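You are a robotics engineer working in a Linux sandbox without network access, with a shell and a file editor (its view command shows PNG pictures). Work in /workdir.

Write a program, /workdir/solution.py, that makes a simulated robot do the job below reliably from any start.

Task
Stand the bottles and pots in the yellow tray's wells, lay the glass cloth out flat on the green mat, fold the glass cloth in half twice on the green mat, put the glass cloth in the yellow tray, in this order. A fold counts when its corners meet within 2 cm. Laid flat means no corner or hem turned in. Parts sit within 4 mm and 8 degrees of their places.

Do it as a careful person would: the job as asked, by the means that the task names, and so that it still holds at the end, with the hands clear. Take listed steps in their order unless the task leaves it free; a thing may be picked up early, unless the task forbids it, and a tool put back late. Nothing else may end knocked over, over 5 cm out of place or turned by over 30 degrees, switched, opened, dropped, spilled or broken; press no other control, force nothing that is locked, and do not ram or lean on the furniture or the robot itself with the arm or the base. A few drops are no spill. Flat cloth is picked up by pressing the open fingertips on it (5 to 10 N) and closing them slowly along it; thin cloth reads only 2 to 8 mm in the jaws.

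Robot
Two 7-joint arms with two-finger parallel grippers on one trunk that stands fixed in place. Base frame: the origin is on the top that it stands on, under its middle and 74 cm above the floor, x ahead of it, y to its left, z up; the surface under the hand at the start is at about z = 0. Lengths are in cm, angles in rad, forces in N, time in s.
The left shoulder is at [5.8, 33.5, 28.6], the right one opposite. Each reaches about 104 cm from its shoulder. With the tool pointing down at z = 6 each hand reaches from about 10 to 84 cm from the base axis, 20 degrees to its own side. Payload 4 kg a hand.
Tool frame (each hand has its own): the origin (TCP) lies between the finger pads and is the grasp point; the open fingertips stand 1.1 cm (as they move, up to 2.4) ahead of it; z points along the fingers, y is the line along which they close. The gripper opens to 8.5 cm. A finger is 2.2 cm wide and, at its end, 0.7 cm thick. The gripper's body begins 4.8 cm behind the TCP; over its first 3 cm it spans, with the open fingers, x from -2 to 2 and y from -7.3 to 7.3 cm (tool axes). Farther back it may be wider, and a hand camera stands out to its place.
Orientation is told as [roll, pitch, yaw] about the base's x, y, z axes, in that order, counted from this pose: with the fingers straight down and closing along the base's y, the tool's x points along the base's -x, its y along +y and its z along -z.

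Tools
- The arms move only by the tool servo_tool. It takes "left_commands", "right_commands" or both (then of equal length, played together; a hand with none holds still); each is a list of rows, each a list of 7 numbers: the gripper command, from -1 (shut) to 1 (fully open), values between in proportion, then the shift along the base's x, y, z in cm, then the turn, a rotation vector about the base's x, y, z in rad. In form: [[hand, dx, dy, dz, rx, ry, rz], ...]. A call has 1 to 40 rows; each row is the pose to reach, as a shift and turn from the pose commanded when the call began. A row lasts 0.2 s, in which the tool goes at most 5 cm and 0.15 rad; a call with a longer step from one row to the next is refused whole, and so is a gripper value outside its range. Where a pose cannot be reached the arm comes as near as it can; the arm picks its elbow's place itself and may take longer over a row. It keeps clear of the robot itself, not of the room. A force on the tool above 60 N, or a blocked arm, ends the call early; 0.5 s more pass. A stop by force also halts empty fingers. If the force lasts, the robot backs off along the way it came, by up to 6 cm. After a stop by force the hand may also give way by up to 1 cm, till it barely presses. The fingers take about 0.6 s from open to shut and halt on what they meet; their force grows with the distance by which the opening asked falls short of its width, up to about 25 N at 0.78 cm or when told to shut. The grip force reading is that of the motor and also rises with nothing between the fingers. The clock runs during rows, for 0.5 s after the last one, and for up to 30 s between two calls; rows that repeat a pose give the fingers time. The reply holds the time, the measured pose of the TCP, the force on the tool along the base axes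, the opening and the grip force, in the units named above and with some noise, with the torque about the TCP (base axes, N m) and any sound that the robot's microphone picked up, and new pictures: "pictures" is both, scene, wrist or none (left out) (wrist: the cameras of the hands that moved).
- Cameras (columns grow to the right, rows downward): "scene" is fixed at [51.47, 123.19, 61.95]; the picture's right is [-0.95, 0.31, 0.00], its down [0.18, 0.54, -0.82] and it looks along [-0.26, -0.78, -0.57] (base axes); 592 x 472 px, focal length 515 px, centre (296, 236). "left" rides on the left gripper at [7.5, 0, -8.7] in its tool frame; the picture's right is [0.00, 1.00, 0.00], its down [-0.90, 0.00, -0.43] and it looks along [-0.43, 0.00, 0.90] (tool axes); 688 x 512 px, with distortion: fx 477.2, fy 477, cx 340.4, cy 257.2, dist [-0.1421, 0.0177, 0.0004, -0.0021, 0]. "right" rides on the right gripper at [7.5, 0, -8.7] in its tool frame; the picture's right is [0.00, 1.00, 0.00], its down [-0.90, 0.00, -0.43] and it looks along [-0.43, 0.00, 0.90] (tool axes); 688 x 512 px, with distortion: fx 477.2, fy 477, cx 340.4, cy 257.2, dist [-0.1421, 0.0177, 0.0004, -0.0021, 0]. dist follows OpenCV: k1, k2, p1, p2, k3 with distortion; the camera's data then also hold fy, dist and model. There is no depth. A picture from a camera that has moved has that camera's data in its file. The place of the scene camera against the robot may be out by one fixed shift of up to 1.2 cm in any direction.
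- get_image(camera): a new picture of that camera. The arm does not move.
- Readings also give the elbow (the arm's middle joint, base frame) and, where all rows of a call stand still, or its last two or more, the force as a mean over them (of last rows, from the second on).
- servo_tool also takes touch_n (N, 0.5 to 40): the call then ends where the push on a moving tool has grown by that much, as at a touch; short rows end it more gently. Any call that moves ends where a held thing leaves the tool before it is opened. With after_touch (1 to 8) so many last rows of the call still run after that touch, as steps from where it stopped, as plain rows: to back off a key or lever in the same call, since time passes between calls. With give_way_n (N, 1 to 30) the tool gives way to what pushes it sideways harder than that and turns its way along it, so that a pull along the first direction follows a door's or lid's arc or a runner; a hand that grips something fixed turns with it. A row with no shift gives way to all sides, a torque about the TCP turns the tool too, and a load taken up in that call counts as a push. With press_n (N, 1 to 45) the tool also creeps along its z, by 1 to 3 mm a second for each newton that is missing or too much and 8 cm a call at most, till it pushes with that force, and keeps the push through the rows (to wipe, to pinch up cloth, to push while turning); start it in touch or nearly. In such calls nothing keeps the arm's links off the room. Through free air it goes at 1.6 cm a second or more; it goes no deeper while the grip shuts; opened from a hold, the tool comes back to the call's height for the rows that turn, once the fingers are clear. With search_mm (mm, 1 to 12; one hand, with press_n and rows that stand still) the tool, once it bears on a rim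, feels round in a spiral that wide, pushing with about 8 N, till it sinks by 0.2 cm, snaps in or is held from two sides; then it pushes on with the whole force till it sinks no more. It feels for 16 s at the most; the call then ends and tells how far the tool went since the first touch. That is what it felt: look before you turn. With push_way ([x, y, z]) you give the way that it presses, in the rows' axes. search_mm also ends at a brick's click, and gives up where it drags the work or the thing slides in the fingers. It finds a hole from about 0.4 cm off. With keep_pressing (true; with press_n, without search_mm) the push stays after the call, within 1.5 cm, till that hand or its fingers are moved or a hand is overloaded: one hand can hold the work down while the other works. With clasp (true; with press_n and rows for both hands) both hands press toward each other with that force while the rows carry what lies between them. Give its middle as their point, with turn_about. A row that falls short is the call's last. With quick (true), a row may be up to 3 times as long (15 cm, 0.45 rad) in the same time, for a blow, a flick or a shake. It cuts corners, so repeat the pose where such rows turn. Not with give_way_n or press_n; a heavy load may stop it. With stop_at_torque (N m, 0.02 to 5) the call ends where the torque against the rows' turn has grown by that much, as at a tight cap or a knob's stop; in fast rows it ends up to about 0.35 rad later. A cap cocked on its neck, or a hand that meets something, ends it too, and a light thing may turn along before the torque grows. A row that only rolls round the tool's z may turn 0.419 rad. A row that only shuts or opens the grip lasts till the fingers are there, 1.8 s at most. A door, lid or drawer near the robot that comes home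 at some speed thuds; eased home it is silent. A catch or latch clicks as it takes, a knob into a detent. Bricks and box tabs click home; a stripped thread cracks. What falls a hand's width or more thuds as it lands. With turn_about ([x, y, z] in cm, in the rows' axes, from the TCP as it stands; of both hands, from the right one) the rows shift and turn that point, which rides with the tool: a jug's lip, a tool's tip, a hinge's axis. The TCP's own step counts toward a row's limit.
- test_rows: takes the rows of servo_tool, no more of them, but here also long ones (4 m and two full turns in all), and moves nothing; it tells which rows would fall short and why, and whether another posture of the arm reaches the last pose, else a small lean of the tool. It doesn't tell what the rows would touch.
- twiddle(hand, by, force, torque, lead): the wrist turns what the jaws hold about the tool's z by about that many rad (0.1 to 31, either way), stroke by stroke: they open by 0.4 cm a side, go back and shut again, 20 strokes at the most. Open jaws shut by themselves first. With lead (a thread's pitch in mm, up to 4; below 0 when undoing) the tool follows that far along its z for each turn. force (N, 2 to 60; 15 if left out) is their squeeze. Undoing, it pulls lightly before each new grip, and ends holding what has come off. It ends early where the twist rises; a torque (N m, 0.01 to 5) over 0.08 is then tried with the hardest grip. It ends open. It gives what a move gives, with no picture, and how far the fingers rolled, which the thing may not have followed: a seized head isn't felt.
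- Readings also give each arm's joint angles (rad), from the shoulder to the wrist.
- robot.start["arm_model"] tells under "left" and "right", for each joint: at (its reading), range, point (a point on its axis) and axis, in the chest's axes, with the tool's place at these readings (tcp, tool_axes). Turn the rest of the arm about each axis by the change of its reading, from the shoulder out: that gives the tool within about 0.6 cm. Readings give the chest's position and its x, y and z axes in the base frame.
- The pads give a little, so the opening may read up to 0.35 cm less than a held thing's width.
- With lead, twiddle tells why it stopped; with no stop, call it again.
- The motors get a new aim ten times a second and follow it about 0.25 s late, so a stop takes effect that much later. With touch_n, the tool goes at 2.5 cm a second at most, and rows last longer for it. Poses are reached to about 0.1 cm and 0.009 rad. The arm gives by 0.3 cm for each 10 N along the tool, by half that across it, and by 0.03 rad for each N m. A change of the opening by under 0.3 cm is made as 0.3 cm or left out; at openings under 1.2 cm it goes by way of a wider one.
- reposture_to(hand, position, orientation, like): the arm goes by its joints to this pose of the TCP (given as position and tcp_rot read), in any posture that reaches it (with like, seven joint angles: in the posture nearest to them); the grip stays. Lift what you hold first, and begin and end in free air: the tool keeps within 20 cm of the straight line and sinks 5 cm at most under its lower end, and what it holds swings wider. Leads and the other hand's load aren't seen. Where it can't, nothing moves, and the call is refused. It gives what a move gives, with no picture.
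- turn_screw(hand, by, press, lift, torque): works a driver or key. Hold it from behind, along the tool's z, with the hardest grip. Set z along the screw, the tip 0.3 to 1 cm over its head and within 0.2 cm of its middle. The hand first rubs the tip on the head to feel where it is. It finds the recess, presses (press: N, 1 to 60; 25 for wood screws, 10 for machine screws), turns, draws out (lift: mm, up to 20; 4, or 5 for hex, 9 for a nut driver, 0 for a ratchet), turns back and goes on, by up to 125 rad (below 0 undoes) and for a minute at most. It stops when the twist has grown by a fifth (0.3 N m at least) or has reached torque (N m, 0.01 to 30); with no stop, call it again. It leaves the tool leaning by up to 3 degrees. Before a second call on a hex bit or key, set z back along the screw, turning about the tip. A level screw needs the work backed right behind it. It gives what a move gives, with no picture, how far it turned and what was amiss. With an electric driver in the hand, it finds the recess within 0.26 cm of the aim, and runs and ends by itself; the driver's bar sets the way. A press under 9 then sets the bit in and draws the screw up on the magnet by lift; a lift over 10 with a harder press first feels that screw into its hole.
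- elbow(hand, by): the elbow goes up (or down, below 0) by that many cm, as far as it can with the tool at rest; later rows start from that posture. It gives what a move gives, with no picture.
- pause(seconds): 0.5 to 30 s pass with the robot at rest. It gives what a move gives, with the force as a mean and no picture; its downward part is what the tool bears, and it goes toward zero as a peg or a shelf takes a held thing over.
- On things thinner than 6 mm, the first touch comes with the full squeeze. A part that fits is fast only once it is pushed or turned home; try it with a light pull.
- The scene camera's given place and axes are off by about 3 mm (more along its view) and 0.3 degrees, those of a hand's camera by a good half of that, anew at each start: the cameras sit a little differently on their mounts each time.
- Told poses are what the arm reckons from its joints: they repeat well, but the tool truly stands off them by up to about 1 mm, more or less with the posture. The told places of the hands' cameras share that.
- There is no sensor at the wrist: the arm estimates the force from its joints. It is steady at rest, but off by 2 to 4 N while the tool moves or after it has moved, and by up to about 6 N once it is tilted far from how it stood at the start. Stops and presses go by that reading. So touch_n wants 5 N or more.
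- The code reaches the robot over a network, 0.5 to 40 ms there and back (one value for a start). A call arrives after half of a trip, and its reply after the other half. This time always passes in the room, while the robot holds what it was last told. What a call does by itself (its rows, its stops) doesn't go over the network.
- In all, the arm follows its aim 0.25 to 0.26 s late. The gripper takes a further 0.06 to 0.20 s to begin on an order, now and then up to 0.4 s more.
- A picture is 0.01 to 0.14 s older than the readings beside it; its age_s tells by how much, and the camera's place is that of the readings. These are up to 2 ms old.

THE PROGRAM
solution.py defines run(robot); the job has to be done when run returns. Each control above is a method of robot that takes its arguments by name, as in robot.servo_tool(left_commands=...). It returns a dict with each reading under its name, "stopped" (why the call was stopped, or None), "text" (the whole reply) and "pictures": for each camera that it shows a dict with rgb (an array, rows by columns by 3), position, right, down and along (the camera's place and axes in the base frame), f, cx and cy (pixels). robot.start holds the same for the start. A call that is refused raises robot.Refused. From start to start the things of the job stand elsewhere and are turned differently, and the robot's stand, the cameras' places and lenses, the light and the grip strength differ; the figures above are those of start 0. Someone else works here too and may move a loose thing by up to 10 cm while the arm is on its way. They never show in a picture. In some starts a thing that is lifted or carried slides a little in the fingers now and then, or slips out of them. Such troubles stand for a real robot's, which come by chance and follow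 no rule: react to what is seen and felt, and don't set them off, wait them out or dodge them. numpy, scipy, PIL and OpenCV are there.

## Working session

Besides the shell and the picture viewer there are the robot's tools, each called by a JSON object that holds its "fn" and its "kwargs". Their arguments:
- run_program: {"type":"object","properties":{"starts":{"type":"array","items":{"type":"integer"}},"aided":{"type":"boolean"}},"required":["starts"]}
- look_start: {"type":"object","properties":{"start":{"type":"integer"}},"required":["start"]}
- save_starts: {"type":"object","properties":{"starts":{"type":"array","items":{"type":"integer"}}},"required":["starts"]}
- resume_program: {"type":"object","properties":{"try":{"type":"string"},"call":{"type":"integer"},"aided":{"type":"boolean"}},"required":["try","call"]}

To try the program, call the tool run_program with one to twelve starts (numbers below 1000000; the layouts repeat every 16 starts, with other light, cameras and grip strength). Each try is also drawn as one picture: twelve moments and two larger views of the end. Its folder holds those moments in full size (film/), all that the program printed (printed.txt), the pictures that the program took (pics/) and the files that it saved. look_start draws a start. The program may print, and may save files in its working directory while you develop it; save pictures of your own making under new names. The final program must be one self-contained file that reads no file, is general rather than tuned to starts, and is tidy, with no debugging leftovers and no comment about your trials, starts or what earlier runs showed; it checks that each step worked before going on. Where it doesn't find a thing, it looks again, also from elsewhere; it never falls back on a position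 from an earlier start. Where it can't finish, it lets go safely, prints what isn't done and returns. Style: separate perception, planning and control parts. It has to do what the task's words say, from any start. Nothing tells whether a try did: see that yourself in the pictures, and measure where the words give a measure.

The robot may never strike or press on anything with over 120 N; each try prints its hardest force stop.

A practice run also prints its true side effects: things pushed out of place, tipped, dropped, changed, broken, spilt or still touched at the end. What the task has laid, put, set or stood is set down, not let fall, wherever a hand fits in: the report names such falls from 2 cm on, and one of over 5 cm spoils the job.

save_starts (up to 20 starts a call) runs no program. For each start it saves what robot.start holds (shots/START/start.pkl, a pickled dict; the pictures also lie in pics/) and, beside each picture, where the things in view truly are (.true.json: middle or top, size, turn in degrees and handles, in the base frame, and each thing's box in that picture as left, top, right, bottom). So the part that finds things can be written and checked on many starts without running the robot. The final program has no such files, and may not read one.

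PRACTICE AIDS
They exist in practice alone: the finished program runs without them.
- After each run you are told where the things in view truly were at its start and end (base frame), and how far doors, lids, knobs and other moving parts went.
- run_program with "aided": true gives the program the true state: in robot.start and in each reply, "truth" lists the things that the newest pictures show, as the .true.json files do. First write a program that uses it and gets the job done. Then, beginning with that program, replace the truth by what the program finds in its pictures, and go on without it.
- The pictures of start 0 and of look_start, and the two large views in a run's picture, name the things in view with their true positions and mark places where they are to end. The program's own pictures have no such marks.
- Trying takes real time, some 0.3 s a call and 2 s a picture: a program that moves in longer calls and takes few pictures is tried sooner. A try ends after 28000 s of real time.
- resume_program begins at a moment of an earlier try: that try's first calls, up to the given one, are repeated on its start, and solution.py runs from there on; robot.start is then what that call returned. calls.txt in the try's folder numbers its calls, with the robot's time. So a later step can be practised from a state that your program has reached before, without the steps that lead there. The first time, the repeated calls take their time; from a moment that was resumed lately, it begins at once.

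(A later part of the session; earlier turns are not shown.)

```bash
cd /workdir; cat src/10_head.py src/20_geometry.py src/60_control.py; cat dev/lg.py dev/fl.py dev/snaps.py dev/pv.py dev/ed.py
```

```text
"""Packs the hull repair kit.

The bottles and pots go into the yellow tray's wells; the glass cloth is spread on the green mat,
folded in half twice and laid in the tray.

Parts: the kit's measures, geometry, perception, planning, control, and the job that joins them.
Lengths are in cm, angles in rad, places in the robot's base frame. A pose is (position, axes).
"""
from collections import namedtuple
from dataclasses import dataclass
from itertools import product

import cv2
import numpy as np
from scipy.ndimage import gaussian_filter1d
from scipy.optimize import least_squares
from scipy.spatial.distance import cdist
from scipy.spatial.transform import Rotation

# ======================================================================================
# The kit and the hands
# ======================================================================================

HANDS = ('left', 'right')
OPEN = 8.5
FINGER_HALF_WIDTH = 1.1
FINGER_END = 0.7
CAMERA_MOUNT = np.array([7.5, 0.0, -8.7])
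CAMERA_PITCH = np.arctan2(0.43, 0.903)

MAT_SIDE = 41.6
MAT_TOP = 0.3
CLOTH_SIDE = 31.2

# The instruction board leans back behind the mat.
BOARD_WIDTH, BOARD_HEIGHT, BOARD_SLOPE = 42.0, 26.5, 0.94

# The tray's own x runs from its wells toward its recess.
TRAY_SIZE = np.array([28.8, 21.6])
TRAY_TOP = 2.4
TRAY_FLOOR = 0.4
RECESS_AT = np.array([3.6, 0.0])
RECESS_SIDE = 19.6


@dataclass(frozen=True)
class Container:
    name: str
    radius: float        # of the body
    shoulder: float      # height at which the body ends
    cap_radius: float
    height: float
    grip_height: float   # where the pads take it
    grip_width: float
    hue: tuple           # log(red / green) and log(blue / green) of the body, less those of white
    well_at: tuple       # in the tray's own frame
    well_radius: float


CONTAINERS = (
    Container('resin bottle', 2.1, 6.0, 1.3, 8.2, 4.4, 4.2, (0.74, -1.13), (-10.8, -7.9), 2.25),
    Container('hardener bottle', 1.3, 4.8, 0.9, 6.5, 3.6, 2.6, (1.38, -0.32), (-10.8, -3.0), 1.45),
    Container('pigment pot', 1.6, 3.1, 1.7, 4.1, 3.6, 3.4, (0.52, 0.8), (-10.8, 1.5), 1.75),
    Container('gel coat pot', 2.5, 3.6, 2.6, 4.7, 3.9, 5.2, (-0.45, 0.68), (-10.8, 7.3), 2.65),
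)


class Trouble(Exception):
    """A step did not work out; the caller looks again and tries anew."""


# ======================================================================================
# Geometry
# ======================================================================================

X, Y, UP = np.eye(3)
FINGERS_DOWN = np.diag([-1.0, 1.0, -1.0])


def norm(v):
    return np.linalg.norm(v, axis=-1)


def unit(v):
    v = np.asarray(v, float)
    return v / (np.linalg.norm(v) + 1e-12)


def wrap(angle):
    return (angle + np.pi) % (2 * np.pi) - np.pi


def heading(v):
    return np.arctan2(v[1], v[0])


def direction(angle):
    return np.array([np.cos(angle), np.sin(angle)])


def left_of(v):
    return np.array([-v[1], v[0]])


def cross2(a, b):
    return a[..., 0] * b[..., 1] - a[..., 1] * b[..., 0]


def at(xy, z=0.0):
    return np.array([xy[0], xy[1], z], float)


def turn(axis, angle):
    return Rotation.from_rotvec(unit(axis) * angle).as_matrix()


def turn_between(start, end):
    return Rotation.from_matrix(end @ start.T).as_rotvec()


def nearest_rotation(matrix):
    u, _, vt = np.linalg.svd(matrix)
    return u @ vt


def hand_axes(yaw, lean=0.0):
    """Fingers down, closing across the heading yaw. The camera is on the side opposite to that
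    heading; a positive lean swings the fingertips toward the camera's side."""
    return turn(UP, yaw) @ turn(Y, lean) @ FINGERS_DOWN


def fingertip_reach(opening):
    """How far the fingertips stand ahead of the TCP."""
    return 2.4 - 1.3 * (max(opening - 0.9, 0.0) / 7.6) ** 2


def camera_over(xy, height, yaw, slant):
    """The tool's pose from which its camera sees xy in mid picture, slant away from the vertical."""
    axes = hand_axes(yaw, CAMERA_PITCH - slant)
    eye = at(xy - direction(yaw) * height * np.tan(slant), height)
    return eye - axes @ CAMERA_MOUNT, axes


@dataclass
class Frame:
    """A place and a heading on the bench."""
    origin: np.ndarray
    yaw: float

    @property
    def axes(self):
        return np.array([direction(self.yaw), left_of(direction(self.yaw))])

    def to_base(self, local):
        return self.origin + np.asarray(local, float) @ self.axes

    def to_local(self, xy):
        return (np.asarray(xy, float)[..., :2] - self.origin) @ self.axes.T


def box_distance(local, half):
    """Signed distance from a box with the given half sizes."""
    d = np.abs(local) - half
    return norm(np.maximum(d, 0)) + np.minimum(d.max(-1), 0)


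def segment_distance(points, a, b):
    a, b = np.asarray(a, float), np.asarray(b, float)
    t = np.clip((points - a) @ (b - a) / ((b - a) @ (b - a) + 1e-12), 0, 1)
    return norm(points - a - t[..., None] * (b - a))


def fit_line(points):
    """A point on the best line, its direction from first to last point, and the worst misfit."""
    centre = points.mean(0)
    along = np.linalg.svd(points - centre, full_matrices=False)[2][0]
    if along @ (points[-1] - points[0]) < 0:
        along = -along
    return centre, along, np.abs(cross2(points - centre, along)).max()


def lines_meet(p, d, q, e):
    return p + d * cross2(q - p, e) / (cross2(d, e) + 1e-9)


# ======================================================================================
# Control
# ======================================================================================

ROW_TIME = 0.2


def grip_command(opening):
    return float(np.clip(2 * opening / OPEN - 1, -1, 1))


class Rig:
    """The robot: moves in absolute poses, and pictures with the robot's own parts masked."""

    def __init__(self, robot):
        self.robot, self.state = robot, robot.start
        self.arms = {hand: Arm(robot.start, hand) for hand in HANDS}
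        self.room = Room(self.arms)
        self.aim = {hand: self.pose(hand) for hand in HANDS}
        self.asked = {hand: 0.0 if self.opening(hand) < 1 else self.opening(hand) for hand in HANDS}
        self.mount_error = {hand: np.zeros(6) for hand in HANDS}
        self.mat_colour = dict.fromkeys(HANDS, USUAL_MAT_COLOUR)

    def pose(self, hand):
        axes = Rotation.from_euler('xyz', self.state[hand + '_tcp_rot']).as_matrix() @ FINGERS_DOWN
        return np.array(self.state[hand + '_position'], float), axes

    def joints(self, hand):
        return np.array(self.state[hand + '_joint angles'], float)

    def opening(self, hand):
        return float(self.state[hand + '_opening'])

    def look(self, hand, target=None):
        """A picture in which the robot is masked, but for the parts that lie beyond the target."""
        view = View(self.robot.get_image(camera=hand)['pictures'][hand], self.mount_error[hand])
        view.hide(placed(finger_balls(self.opening(hand)) + [0, 0, 0, 0.2], self.pose(hand)))
        for name, arm in self.arms.items():
            view.hide(arm.column_balls(), np.inf if target is None else norm(target - view.eye))
            view.hide(arm.link_balls(self.joints(name)) if name == hand else arm.balls(self.joints(name), self.opening(name)))
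        green = view.green_colour()
        if green is not None:
            self.mat_colour[hand] = green
        view.balance(self.mat_colour[hand])
        return view

    def send(self, rows, **options):
        """One call: rows is {hand: [(pose, opening), ...]}. Tells whether it ran to its end."""
        commands = {hand + '_commands': [[grip_command(opening), *map(float, pose[0] - self.aim[hand][0]),
                                          *map(float, turn_between(self.aim[hand][1], pose[1]))]
                                         for pose, opening in steps] for hand, steps in rows.items()}
        try:
            self.state = self.robot.servo_tool(**commands, **options)
        except self.robot.Refused as why:
            raise Trouble(f'a move was refused ({why})')
        arrived = not self.state['stopped']
        for hand, steps in rows.items():
            goal, self.asked[hand] = steps[-1]
            position, axes = self.pose(hand)
            miss = norm(position - goal[0])
            if 'press_n' not in options and (miss > 0.8 or norm(turn_between(axes, goal[1])) > 0.06):
                arrived = False
            self.aim[hand] = goal if arrived and miss < 0.15 else (position, axes)
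        return arrived

    def play(self, rows, **options):
        """Any number of rows, in as many calls as they need."""
        while len(next(iter(rows.values()))):
            count = min(40, *[sum(np.cumprod([norm(turn_between(self.aim[hand][1], pose[1])) < 2.6 for pose, _ in steps]))
                              for hand, steps in rows.items()])
            if not self.send({hand: steps[:count] for hand, steps in rows.items()}, **options):
                return False
            rows = {hand: steps[count:] for hand, steps in rows.items()}
        return True

    def try_move(self, paths, speed=20.0, opening=None, **options):
        """Moves each hand through its poses, all hands in step. Tells whether they arrived."""
        rows, now = {hand: [] for hand in paths}, dict(self.aim)
        for goals in zip(*paths.values()):
            legs = {hand: (now[hand], goal) for hand, goal in zip(paths, goals)}
            count = max(len(between(*leg, speed * ROW_TIME, 0.13)) for leg in legs.values())
            for hand, (start, goal) in legs.items():
                spin = turn_between(start[1], goal[1])
                rows[hand] += [((start[0] + s * (goal[0] - start[0]), Rotation.from_rotvec(s * spin).as_matrix() @ start[1]),
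                                self.asked[hand] if opening is None else opening) for s in np.arange(1, count + 1) / count]
                now[hand] = goal
        return self.play(rows, **options)

    def move(self, paths, speed=20.0, opening=None, **options):
        if not self.try_move(paths, speed, opening, **options):
            raise Trouble(f'a hand did not get there ({self.state["stopped"] or "out of reach"})')

    def shift(self, hands, by, speed=20.0, opening=None):
        self.move({hand: [(self.aim[hand][0] + by, self.aim[hand][1])] for hand in hands}, speed, opening)

    def fingers(self, hands, openings, **options):
        """Takes the fingers through the openings, one to a row, with the hands at rest."""
        return self.send({hand: [(self.aim[hand], opening) for opening in openings] for hand in hands}, **options)

    def rise(self, hand, opening=None):
        if self.aim[hand][0][2] < SAFE_HEIGHT - 1:
            self.try_move({hand: [at_safe_height(self.aim[hand])]}, opening=opening)

    def roll(self, hand, by):
        position, axes = self.aim[hand]
        steps = np.linspace(0, by, 2 + int(abs(by) / 0.38))[1:]
        self.play({hand: [((position, axes @ turn(UP, step)), self.asked[hand]) for step in steps]})

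    def swing_is_clear(self, hand, start, end):
        other = HANDS[hand == HANDS[0]]
        return self.room.swing_is_clear(hand, start, end, self.arms[other].balls(self.joints(other), self.opening(other)))

    def swing(self, hand, joints):
        """Goes straight to a posture, in legs that keep the tool near a straight line."""
        arm, now = self.arms[hand], self.joints(hand)
        rolled = np.r_[now[:6], joints[6]]
        if abs(joints[6] - now[6]) > 1 and self.swing_is_clear(hand, now, rolled) and self.swing_is_clear(hand, rolled, joints):
            self.roll(hand, (joints[6] - now[6]) * np.sign(arm.pivots[6] @ arm.tool[1][:, 2]))
        for step in np.linspace(self.joints(hand), joints, 2 + int(np.abs(joints - now)[:6].max() / 1.2))[1:]:
            position, axes = arm.forward(step)[0]
            angles = Rotation.from_matrix(axes @ FINGERS_DOWN).as_euler('xyz')
            try:
                self.state = self.robot.reposture_to(hand=hand, position=position.tolist(), orientation=angles.tolist(),
                                                     like=step.tolist())
            except self.robot.Refused as why:
                raise Trouble(f'the {hand} arm found no way ({why})')
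            self.aim[hand] = self.pose(hand)
            if norm(self.aim[hand][0] - position) > 1:
                raise Trouble(f'the {hand} arm was held up')

    def travel(self, hand, pose, opening=OPEN):
        """Takes a hand up, over by its joints, and down to the pose. With no opening it keeps its grip."""
        high = at_safe_height(pose)
        joints = self.arms[hand].posture(high)
        if joints is None:
            raise Trouble(f'the {hand} arm cannot reach {np.round(pose[0])}')
        self.rise(hand)
        if not self.swing_is_clear(hand, self.joints(hand), joints):
            for end in (self.joints(hand), joints):
                self.swing(hand, np.r_[0.6 * end[0], 0.25, 0, 1.4, 0, 1.2, end[6]])
        self.swing(hand, joints)
        if pose[0][2] < high[0][2] or (opening is not None and abs(self.opening(hand) - opening) > 0.3):
            self.move({hand: [pose]}, opening=opening)


"""lg.py pattern [all]: compact cloth log"""
import sys,glob,re
for run in sorted(glob.glob('/workdir/runs/'+sys.argv[1]),key=lambda r:(r.split('start')[0],int(r.split('start')[-1]))):
    out=[];on=False
    for l in open(run+'/log.txt'):
        b=l.split('] ',1)[-1].strip()
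        if 'BEGUN' in l: on=True; out.append('|begun %s|'%l[1:l.index(']')].strip()); continue
        if b.startswith('look_at_cloth') and '->' in b:
            m=re.search(r"'v(\d+)', (\d+), (\d+)",b); t=re.search(r"\((\d[\d.]*|None), \[\[",b); out.append('\n  v%s A%s c%s'%m.groups()+(' '+t.group(1) if t and '-t' in sys.argv else ''))
        elif b.startswith('PICKUP'): w=b.split(); out.append(w[1] if w[2]=='True' else '(%s)'%w[1][0])
        elif b.startswith('PERFORM'): out.append(''.join(h[0] for h in ('left','right') if "'"+h+"'" in b))
        elif b.startswith('pinch') and '->' in b: out.append(re.search(r'None \((\[[^\]]*\])',b).group(1).replace(' ',''))
        elif b.startswith('TROUBLE'): out.append('!'+b[8:60])
        elif b.startswith('. '):
            if on or 'force on the tool' not in b: out.append('STOP(%s)'%re.sub(r'servo_tool|stopped in row \d+|None|the ','',b[2:110]).strip()[:60])
        elif b.startswith('REFUSED'): out.append('REF')
        elif b.startswith(('FLAT','NOTE')) or not l.startswith('['): out.append(re.sub(r'\s+',' ',b)[:150])
    print(run.split('/')[-1],' '.join(out), l[:l.index(']')+1] if l.startswith('[') else '')
"""fl.py run: compact fold log"""
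import sys,re,glob
for run in sorted(glob.glob('/workdir/runs/'+sys.argv[1])):
  on='-a' in sys.argv; print(run.split('/')[-1])
  for l in open(run+'/log.txt'):
    on=on or 'NOTE flat' in l or ('BEGUN' in l and '[  0' in l)
    if not on or 'look_closely' in l or 'PICKUP' in l or 'find_tray' in l: continue
    l=re.sub(r'array\(|\)(?=[,\)])|^\[\s*|/\d+\]','',l.rstrip()); l=re.sub(r'\s+',' ',l); l=l.replace('], [',' | ').replace(', ',',').replace('[','').replace(']','')
    print(' ',l[:210])
"""snaps.py cols scale run [a,b]: own-camera crops round the fingertips of every SNAP"""
from util import *
from fe import *
import sys,re
cols,scale=int(sys.argv[1]),float(sys.argv[2]); ims=[]
for pat in sys.argv[3:]:
  sel=slice(None)
  if ':' in pat: pat,sel=pat.split(':'); sel=slice(*[int(a) if a else None for a in sel.split(',')])
  for run in sorted(glob.glob('/workdir/runs/'+pat)):
    for k,tag in re.findall(r"SNAP v(\d+) (\S+)",open(run+'/log.txt').read())[sel]:
        v=loadview(run+'/v%03d.pkl'%int(k)); h=v.d['hand']; p,ax=v.d['poses'][h]
        c=v.project(p+ax[:,2]*3.5).astype(int)
        im=np.pad(v.rgb,((200,200),(200,200),(0,0)))[c[1]+200-140:c[1]+200+120,c[0]+200-170:c[0]+200+170]
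        im=cv2.resize(im,None,fx=scale,fy=scale,interpolation=cv2.INTER_AREA)
        cv2.putText(im,'%s v%s %s %.2f'%(run.split('start')[-1],k,tag,v.d['openings'][h]),(3,13),0,0.45,(255,0,0),1); ims.append(im)
save(tile(ims,cols))
"""pv.py cols scale run k... : whole pictures with true corners"""
from util import *
from fe import *
import sys
ims=[]
for a in sys.argv[3:]:
    if not a.isdigit(): run=a; continue
    k=int(a); v=loadview('../runs/%s/v%03d.pkl'%(run,k)); im=v.rgb.copy()
    C=v.d['truth'].get('glass cloth',{}).get('own_corners',[])
    for i,q in enumerate(C):
        p=tuple(int(a) for a in v.project(np.array(q))); cv2.drawMarker(im,p,(255,0,0),cv2.MARKER_CROSS,10,1); cv2.putText(im,str(i),p,0,0.5,(255,0,0),1)
    if v.eye[2]>40 and len(C):
        c=v.project(np.array(v.d['truth']['glass cloth'].get('centre',np.mean(C,0)))).astype(int); im=np.pad(im,((200,200),(200,200),(0,0)))[c[1]+200-128:c[1]+200+128,c[0]+200-172:c[0]+200+172]; im=cv2.resize(im,None,fx=2,fy=2)
    im=cv2.resize(im,None,fx=float(sys.argv[2]),fy=float(sys.argv[2]),interpolation=cv2.INTER_AREA); cv2.putText(im,'%s v%d'%(run.split('start')[-1],k),(3,13),0,0.45,(255,0,0),1); ims.append(im)
save(tile(ims,int(sys.argv[1])))
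def sub(f,a,b):
    s=open(f).read(); assert s.count(a)>=1,(f,a); open(f,'w').write(s.replace(a,b,1))
def cut(f,a,b,new):
    s=open(f).read(); i=s.index(a); j=s.index(b,i) if b else len(s); open(f,'w').write(s[:i]+new+s[j:])
HD,GE,PE,CP,PL,P,CT,JC,J,H,X=['/workdir/'+f for f in ('src/10_head.py','src/20_geometry.py','src/30_perception.py','src/35_cloth_perception.py','src/40_planning.py','src/50_cloth_planning.py','src/60_control.py','src/70_job_containers.py','src/80_job_cloth.py','dev/harness.py','dev/xlib.py')]
```

```bash
cd /workdir; cat src/70_job_containers.py src/35_cloth_perception.py
```

```text
# ======================================================================================
# The job: looking round
# ======================================================================================

class Scout:
    """Finds the things on the bench with the left hand's camera, and keeps the room up to date."""

    def __init__(self, rig):
        self.rig, self.room = rig, rig.room
        self.packed = set()

    def overview(self, xy, height=52.0, slant=0.4, opening=OPEN):
        """A picture of the bench round xy."""
        arm = self.rig.arms['left']
        poses = [camera_over(np.asarray(xy, float), height - lower, np.pi + aside, slant + steeper)
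                 for lower in (0, 6, 12) for steeper in (0, -0.15, 0.15, -0.3) for aside in (0, 0.5, -0.5)]
        for pose in poses:
            joints = arm.posture(pose)
            if joints is not None and self.room.clearance(arm.balls(joints, OPEN)) > 4:
                self.rig.travel('left', pose, opening)
                return self.rig.look('left')
        raise Trouble(f'no view of {np.round(xy)}')

    def park(self, hand):
        base = self.rig.arms[hand].base
        pose = at(base + ([34, 22] if hand == 'left' else [32, -12]), 30), hand_axes(np.pi)
        if norm(self.rig.aim[hand][0] - pose[0]) > 1:
            self.rig.travel(hand, pose)

    def find_the_mat(self):
        base = self.rig.arms['left'].base
        for offset in ((20, 5), (20, 25), (20, -15), (30, 5)):
            view = self.overview(base + offset, 58, 0.3)
            self.room.mat = find_mat(view)
            if self.room.mat is not None:
                self.room.bench_edge = find_bench_edge(view, self.room.mat)
                self.room.board_votes += board_votes(view, self.room.mat)
                return
        raise Trouble('the green mat is not to be seen')

    def search_spots(self, first):
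        """Places to look at: the one nearest to the likely place, then all along the bench."""
        spots = [(-5, 32), (-10, -34), (-2, 0), (-13, 38), (-14, -26), (5, 42), (3, -45), (-20, -42), (-20, 28)]
        return sorted(self.room.mat.to_base(spots), key=lambda spot: norm(spot - first))

    def survey(self, xy, opening=OPEN):
        """Takes over what an overview shows; gives the names of the things found."""
        view, room, found = self.overview(xy, opening=opening), self.room, set()
        room.board_votes += board_votes(view, room.mat)
        room.cloth = find_cloth(view, room.cloth_ground, xy) or room.cloth
        tray = find_tray(view)
        if tray is not None:
            room.tray = tray
            found.add('tray')
        for kind in CONTAINERS:
            xy = None if kind in self.packed else find_standing(view, kind, room.on_bench, room.cloth)
            if xy is not None:
                room.standing[kind] = at(xy, room.surface(xy))
                found.add(kind.name)
            elif kind in self.packed:
                room.standing[kind] = room.well_foot(kind)
        return found

    def find_the_tray(self, opening=OPEN):
        guess = self.room.tray.origin if self.room.tray else self.room.mat.to_base((-5, 32))
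        if not any('tray' in self.survey(spot, opening) for spot in self.search_spots(guess)):
            raise Trouble('the yellow tray is not to be seen')

    def check_wells(self):
        """Looks down into the tray, and takes over which containers stand in their wells."""
        self.find_the_tray()
        tray = self.room.tray
        view = self.overview(tray.to_base((CONTAINERS[0].well_at[0], 0)), 36, 0.2)
        caps = {kind: find_cap(view, kind, self.room.well_foot(kind)[:2], TRAY_FLOOR) for kind in CONTAINERS}
        self.packed = {kind for kind, xy in caps.items() if xy is not None and norm(xy - self.room.well_foot(kind)[:2]) < 0.7}

    def find_container(self, kind):
        guess = self.room.standing.pop(kind, at(self.room.mat.to_base((-10, -34))))[:2]
        if not any(kind.name in self.survey(spot) for spot in self.search_spots(guess)):
            raise Trouble(f'the {kind.name} is not to be seen')

    def bare_spots(self, near, opening=OPEN):
        spots = find_bare_spots(self.overview(near, opening=opening), near, self.room.on_bench)
        return [at(spot, self.room.surface(spot)) for spot in spots]

    def look_round(self):
        self.park('right')
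        self.find_the_mat()
        self.calibrate()
        return True

    def calibrate(self):
        """Finds how the left camera sits on its mount, from three views of the wells."""
        self.find_the_tray()
        tray = self.room.tray
        middle = tray.to_base((CONTAINERS[0].well_at[0], 0))
        views = [self.overview(middle - [3, 0], 58, 0.28)]
        for yaw in (tray.yaw + np.pi, tray.yaw):
            self.rig.travel('left', (at(middle + 2.5 * direction(yaw), 13.0), hand_axes(yaw)))
            views.append(self.rig.look('left'))
        result = mount_error_from(views, tray)
        if result is None:
            raise Trouble('the wells did not show clearly')
        self.rig.mount_error['left'] = self.rig.mount_error['left'] + result[0]
        self.room.tray = result[1]


# ======================================================================================
# The job: bottles and pots
# ======================================================================================

class Packer:
    """Stands the containers in their wells."""

    def __init__(self, scout):
        self.scout, self.rig, self.room = scout, scout.rig, scout.room
        self.attempts = dict.fromkeys(CONTAINERS, 0)
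        self.tray_in_doubt = False
        self.taken = None   # the hand, the container and the hold, from the grip until it is let go

    def holds(self, hand, kind):
        return abs(self.rig.opening(hand) - kind.grip_width + 0.15) < 0.5

    def check_hold(self, hand, kind):
        if not self.holds(hand, kind):
            raise Trouble(f'the {kind.name} is not in the hand')

    def take(self, hand, kind, hold, opening):
        rig, foot = self.rig, self.room.standing[kind]
        rig.travel(hand, backed(holding_pose(kind, foot, hold), 11.0), opening)
        for back in (kind.height - kind.grip_height + 2.6 + kind.radius * abs(np.sin(hold.lean)), 0.0):
            xy = find_cap(rig.look(hand, foot + kind.height * UP), kind, foot[:2], foot[2])
            if xy is None:
                raise Trouble(f'the {kind.name} is no longer where it stood')
            foot = self.room.standing[kind] = at(xy, foot[2])
            pose = backed(holding_pose(kind, foot, hold), back)
            rig.move({hand: [backed(pose, (pose[0] - rig.aim[hand][0]) @ pose[1][:, 2])]})
            rig.move({hand: [pose]}, speed=10, **({} if back else {'touch_n': 10}))
        rig.fingers([hand], [kind.grip_width + 0.6, kind.grip_width - 1.2, kind.grip_width - 1.2])
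        self.taken = hand, kind, hold
        self.check_hold(hand, kind)

    def carry(self, hand, kind, take, end, put):
        way = plan_carry(self.room, hand, kind, self.room.standing[kind], take, end, put)
        if way is None:
            self.rig.travel(hand, holding_pose(kind, end, put), None)
        else:
            self.rig.move({hand: way[:1]}, speed=10)
            self.rig.move({hand: way[1:]}, speed=15)
        self.check_hold(hand, kind)

    def let_go(self, hand, kind, foot):
        self.rig.fingers([hand], [kind.grip_width + 1.2] * 2)
        self.room.standing[kind], self.taken = foot, None
        self.rig.move({hand: [backed(self.rig.aim[hand], kind.height - kind.grip_height + 6)]}, speed=12)

    def set_down(self, hand, kind, foot, put):
        self.rig.try_move({hand: [raised(holding_pose(kind, foot, put), -0.1)]}, speed=4, touch_n=5)
        self.let_go(hand, kind, foot)

    def lookout(self, kind, put):
        """Where to hold a container so that the camera sees its well beside it."""
        return at(self.room.well_foot(kind)[:2] + direction(put.yaw) * (kind.radius + 1.0), TRAY_TOP + 2.5)

    def insert(self, kind, put):
        """Looks at the well and lowers the held container into it; feels for it if it meets the rim."""
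        rig, self.tray_in_doubt = self.rig, True
        expected = self.room.well_foot(kind)[:2]
        xy = find_well(rig.look('left'), kind, expected)
        if xy is None:
            raise Trouble(f'the well of the {kind.name} is no longer where it was')
        well, depth = at(xy, TRAY_FLOOR), TRAY_TOP - TRAY_FLOOR
        seated = holding_pose(kind, well, put)
        rig.move({'left': [(at(seated[0], rig.aim['left'][0][2]), seated[1]), raised(seated, depth + 1.5)]}, speed=10)
        rig.try_move({'left': [raised(seated, -0.1)]}, speed=2.5, touch_n=6)
        on_rim = rig.pose('left')[0][2] > seated[0][2] + 0.6 * depth
        if on_rim:
            rig.fingers(['left'], [rig.asked['left']] * 3, press_n=8, search_mm=4, push_way=[0, 0, -1])
        self.check_hold('left', kind)
        if rig.pose('left')[0][2] > seated[0][2] + 0.6 * depth:
            raise Trouble(f'the {kind.name} did not find its well')
        self.let_go('left', kind, well)
        self.tray_in_doubt = on_rim or norm(xy - expected) > 0.4

    def put_aside(self, hand, kind, hold):
        """Stands a held container on a bare spot, or else on what is right under it."""
        rig = self.rig
        try:
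            rig.rise(hand)
            for spot in self.scout.bare_spots(self.room.mat.to_base((10, 8 if hand == 'left' else -25)), None)[:12]:
                put = plan_put(self.room, hand, kind, spot, hold.lean)
                if put is not None:
                    rig.travel(hand, raised(holding_pose(kind, spot, put[1]), 3), None)
                    return self.set_down(hand, kind, spot, put[1])
        except Trouble as trouble:
            print(trouble)
        position, axes = rig.aim[hand]
        rig.try_move({hand: [(at(position, kind.grip_height), axes)]}, speed=4, touch_n=5)
        self.let_go(hand, kind, at(position))

    def recover(self):
        """Leaves both hands empty and lifted."""
        taken, self.taken = self.taken, None
        if taken and self.holds(*taken[:2]):
            self.put_aside(*taken)
        elif taken:
            self.rig.fingers(taken[:1], [taken[1].grip_width + 1.2] * 2)
        for hand in HANDS:
            if self.rig.aim[hand][0][2] < 12:
                self.rig.try_move({hand: [backed(self.rig.aim[hand], 6)]}, speed=10)
            self.rig.rise(hand)

    def bring_out(self, kind):
        """Moves a container out of a tight place, with whichever hand gets at it."""
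        foot = self.room.standing[kind]
        spots = self.scout.bare_spots(self.room.mat.to_base((5, -18 if foot[1] < self.room.mat.origin[1] else 12)))
        spots = [spot for spot in spots if 24 < norm(spot[:2] - self.rig.arms['left'].base) < 60]
        for hand in HANDS[::-1]:
            for spot in [spot for spot in spots if norm(spot[:2] - self.rig.arms[hand].base) < 68][:2]:
                plan = plan_holds(self.room, hand, kind, foot, spot)
                if plan is not None:
                    take, put, opening = plan
                    if hand == 'right':
                        self.scout.park('left')
                    self.take(hand, kind, take, opening)
                    self.carry(hand, kind, take, spot + 2 * UP, put)
                    self.set_down(hand, kind, spot, put)
                    return self.scout.park('right')
        raise Trouble(f'no room to take the {kind.name}')

    def advance(self):
        """Works on the next container that is not in its well. Tells whether all are seen to be in."""
        if len(self.scout.packed) == len(CONTAINERS):
            self.scout.check_wells()
            return len(self.scout.packed) == len(CONTAINERS)
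        kind = min((kind for kind in CONTAINERS if kind not in self.scout.packed), key=self.attempts.get)
        self.attempts[kind] += 1
        self.pack(kind)
        return False

    def pack(self, kind):
        """Stands a container in its well, or first brings it out of a place where that cannot be done."""
        room = self.room
        if self.tray_in_doubt:
            self.scout.find_the_tray()
        self.scout.find_container(kind)
        plan = plan_holds(room, 'left', kind, room.standing[kind], room.well_foot(kind))
        if plan is None:
            return self.bring_out(kind)
        take, put, opening = plan
        self.take('left', kind, take, opening)
        self.carry('left', kind, take, self.lookout(kind, put), put)
        del room.standing[kind]
        self.insert(kind, put)
        self.scout.packed.add(kind)


Tip = namedtuple('Tip', 'xy inward angle square hems')
Rectangle = namedtuple('Rectangle', 'frame size corners misfit blunt')


class Cloth:
    """The cloth's outline from above, anticlockwise, with its tips. A square tip is a true corner;
    its hems are the two straight edges that leave it, as (direction, length)."""

    STEP = 0.2

    def __init__(self, border, free):
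        lengths = np.r_[0, np.cumsum(norm(np.diff(border, axis=0, append=border[:1])))]
        where = np.searchsorted(lengths, np.arange(0, lengths[-1], self.STEP / 4), 'right') - 1
        points, self.sure = gaussian_filter1d(border[where], 3, axis=0, mode='wrap')[::4], free[where[::4]]
        if cross2(points, np.roll(points, -1, 0)).sum() < 0:
            points, self.sure = points[::-1], self.sure[::-1]
        wedges = cross2(points, np.roll(points, -1, 0))
        self.points, self.area = points, wedges.sum() / 2
        self.centre = wedges @ (points + np.roll(points, -1, 0)) / (6 * self.area)
        ahead, behind = (np.roll(points, round(k / self.STEP), 0) - points for k in (-2.5, 2.5))
        angles = np.arctan2(cross2(ahead, behind), (ahead * behind).sum(1)) % (2 * np.pi)
        self.tips = [self.tip_at(i) for i in np.flatnonzero(angles < 2.45)
                     if angles[i] <= angles[self.stretch(i, -2, 2)].min() and self.sure[self.stretch(i, -2.5, 2.5)].all()]
        self.corners = [tip for tip in self.tips if tip.square]

    def stretch(self, i, start, end):
        step = 1 if end > start else -1
        return (i + np.arange(round(start / self.STEP), round(end / self.STEP) + step, step)) % len(self.points)

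    def tip_at(self, i):
        (p, d, bent_ahead), (q, e, bent_behind) = (fit_line(self.points[self.stretch(i, 0.6 * s, 4.5 * s)]) for s in (1, -1))
        apex, angle = lines_meet(p, d, q, e), np.arctan2(cross2(d, e), d @ e) % (2 * np.pi)
        blunt = norm(self.points[self.stretch(i, -1, 1)] - apex).min()
        square = abs(angle - np.pi / 2) < 0.22 and blunt < 0.55 and max(bent_ahead, bent_behind) < 0.22
        hems = []
        for s, along in ((1, d), (-1, e)):
            edge = self.points[self.stretch(i, s, s * CLOTH_SIDE)] - apex
            astray = np.r_[np.abs(cross2(edge, along)) > 0.4 + 0.08 * np.abs(edge @ along), True]
            hems.append((along, 1 + self.STEP * np.argmax(astray)))
        return Tip(apex if square else self.points[i], unit(d + e), angle, square, hems)

    def as_rectangle(self):
        """The rectangle that fits the outline best: its frame, its sizes, and the outline's distance
        from it at worst and at each corner."""
        points = self.points[self.sure]
        centre, size, degrees = cv2.minAreaRect(self.points.astype(np.float32))

        def misfit(v):
            return box_distance(Frame(v[:2], v[2]).to_local(points), v[3:] / 2)

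        fit = least_squares(misfit, [*centre, np.radians(degrees), *size], loss='soft_l1', f_scale=0.2)
        quarters = round(fit.x[2] / (np.pi / 2))
        frame, size = Frame(fit.x[:2], fit.x[2] - quarters * np.pi / 2), np.roll(fit.x[3:], quarters)
        corners = frame.to_base(size / 2 * [(-1, -1), (1, -1), (1, 1), (-1, 1)])
        return Rectangle(frame, size, corners, np.abs(fit.fun).max(), max(map(self.distance, corners)))

    def nearest(self, xy):
        return self.points[np.argmin(norm(self.points - xy))]

    def facing(self, way, least):
        """The clearly seen points at which the outline faces that way."""
        along = np.roll(self.points, -3, 0) - np.roll(self.points, 3, 0)
        return self.points[self.sure & (cross2(way, along) > least * norm(along))]

    def locate(self, edge, within):
        """Where this outline has an edge that was seen before, or None."""
        found = [tip.xy for tip in self.tips if edge.is_tip and norm(tip.xy - edge.xy) < within and tip.inward @ edge.inward > 0.7] \
            or [xy for xy in self.facing(-edge.inward, 0.3) if norm(xy - edge.xy) < within]
        return min(found, key=lambda xy: norm(xy - edge.xy), default=None)

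    def lies_like(self, earlier):
        """Whether the clearly seen part of this outline keeps to an earlier one."""
        return self.sure.sum() > 20 and np.median([abs(earlier.distance(xy)) for xy in self.points[self.sure][::3]]) < 0.8

    def distance(self, xy):
        """Below zero inside the outline."""
        return -cv2.pointPolygonTest(self.points.astype(np.float32), (float(xy[0]), float(xy[1])), True)


def cloth_patch(colour, seen, grid):
    """The largest pale patch, with the blue stripe that crosses it."""
    redder, bluer, brighter = np.moveaxis(colour, -1, 0)
    pale = seen & (redder > 0.16) & (redder < 0.5) & (woodiness(colour) < 0.45) & (brighter > -0.7)
    core = largest_patch(cv2.morphologyEx(pale.astype(np.uint8), cv2.MORPH_OPEN, grid.disc(0.6)))
    if not core.any():
        return core
    light = np.median(brighter[core > 0])
    stripe = seen & (bluer > 0.22) & (redder <= 0.2) & (brighter > light - 0.45)
    broad = cv2.morphologyEx(pale.astype(np.uint8), cv2.MORPH_OPEN, grid.disc(0.4))
    stripe &= cv2.morphologyEx(broad, cv2.MORPH_CLOSE, grid.disc(0.8)) > 0
    body = largest_patch(cv2.morphologyEx(broad | stripe, cv2.MORPH_CLOSE, grid.disc(0.3)))
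    fringe = (cv2.dilate(body.astype(np.uint8), grid.disc(0.6)) > 0) & pale & (brighter > light - 0.35)
    return largest_patch(cv2.morphologyEx((body | fringe).astype(np.uint8), cv2.MORPH_OPEN, grid.disc(0.1))) > 0


def find_cloth(view, cloth_ground, centre, reach=45.0):
    """The cloth as the picture shows it on the part of the bench where it can lie, or None."""
    grid = Grid.around(centre, reach, 0.1)
    colour, seen = view.top_map(grid, MAT_TOP + 0.1)
    seen &= cloth_ground(grid.xy)
    patch = cloth_patch(colour, seen, grid)
    if patch.sum() * grid.step ** 2 < min(60, 0.1 * reach ** 2):
        return None
    return Cloth(*border_of(patch, seen, grid))
```

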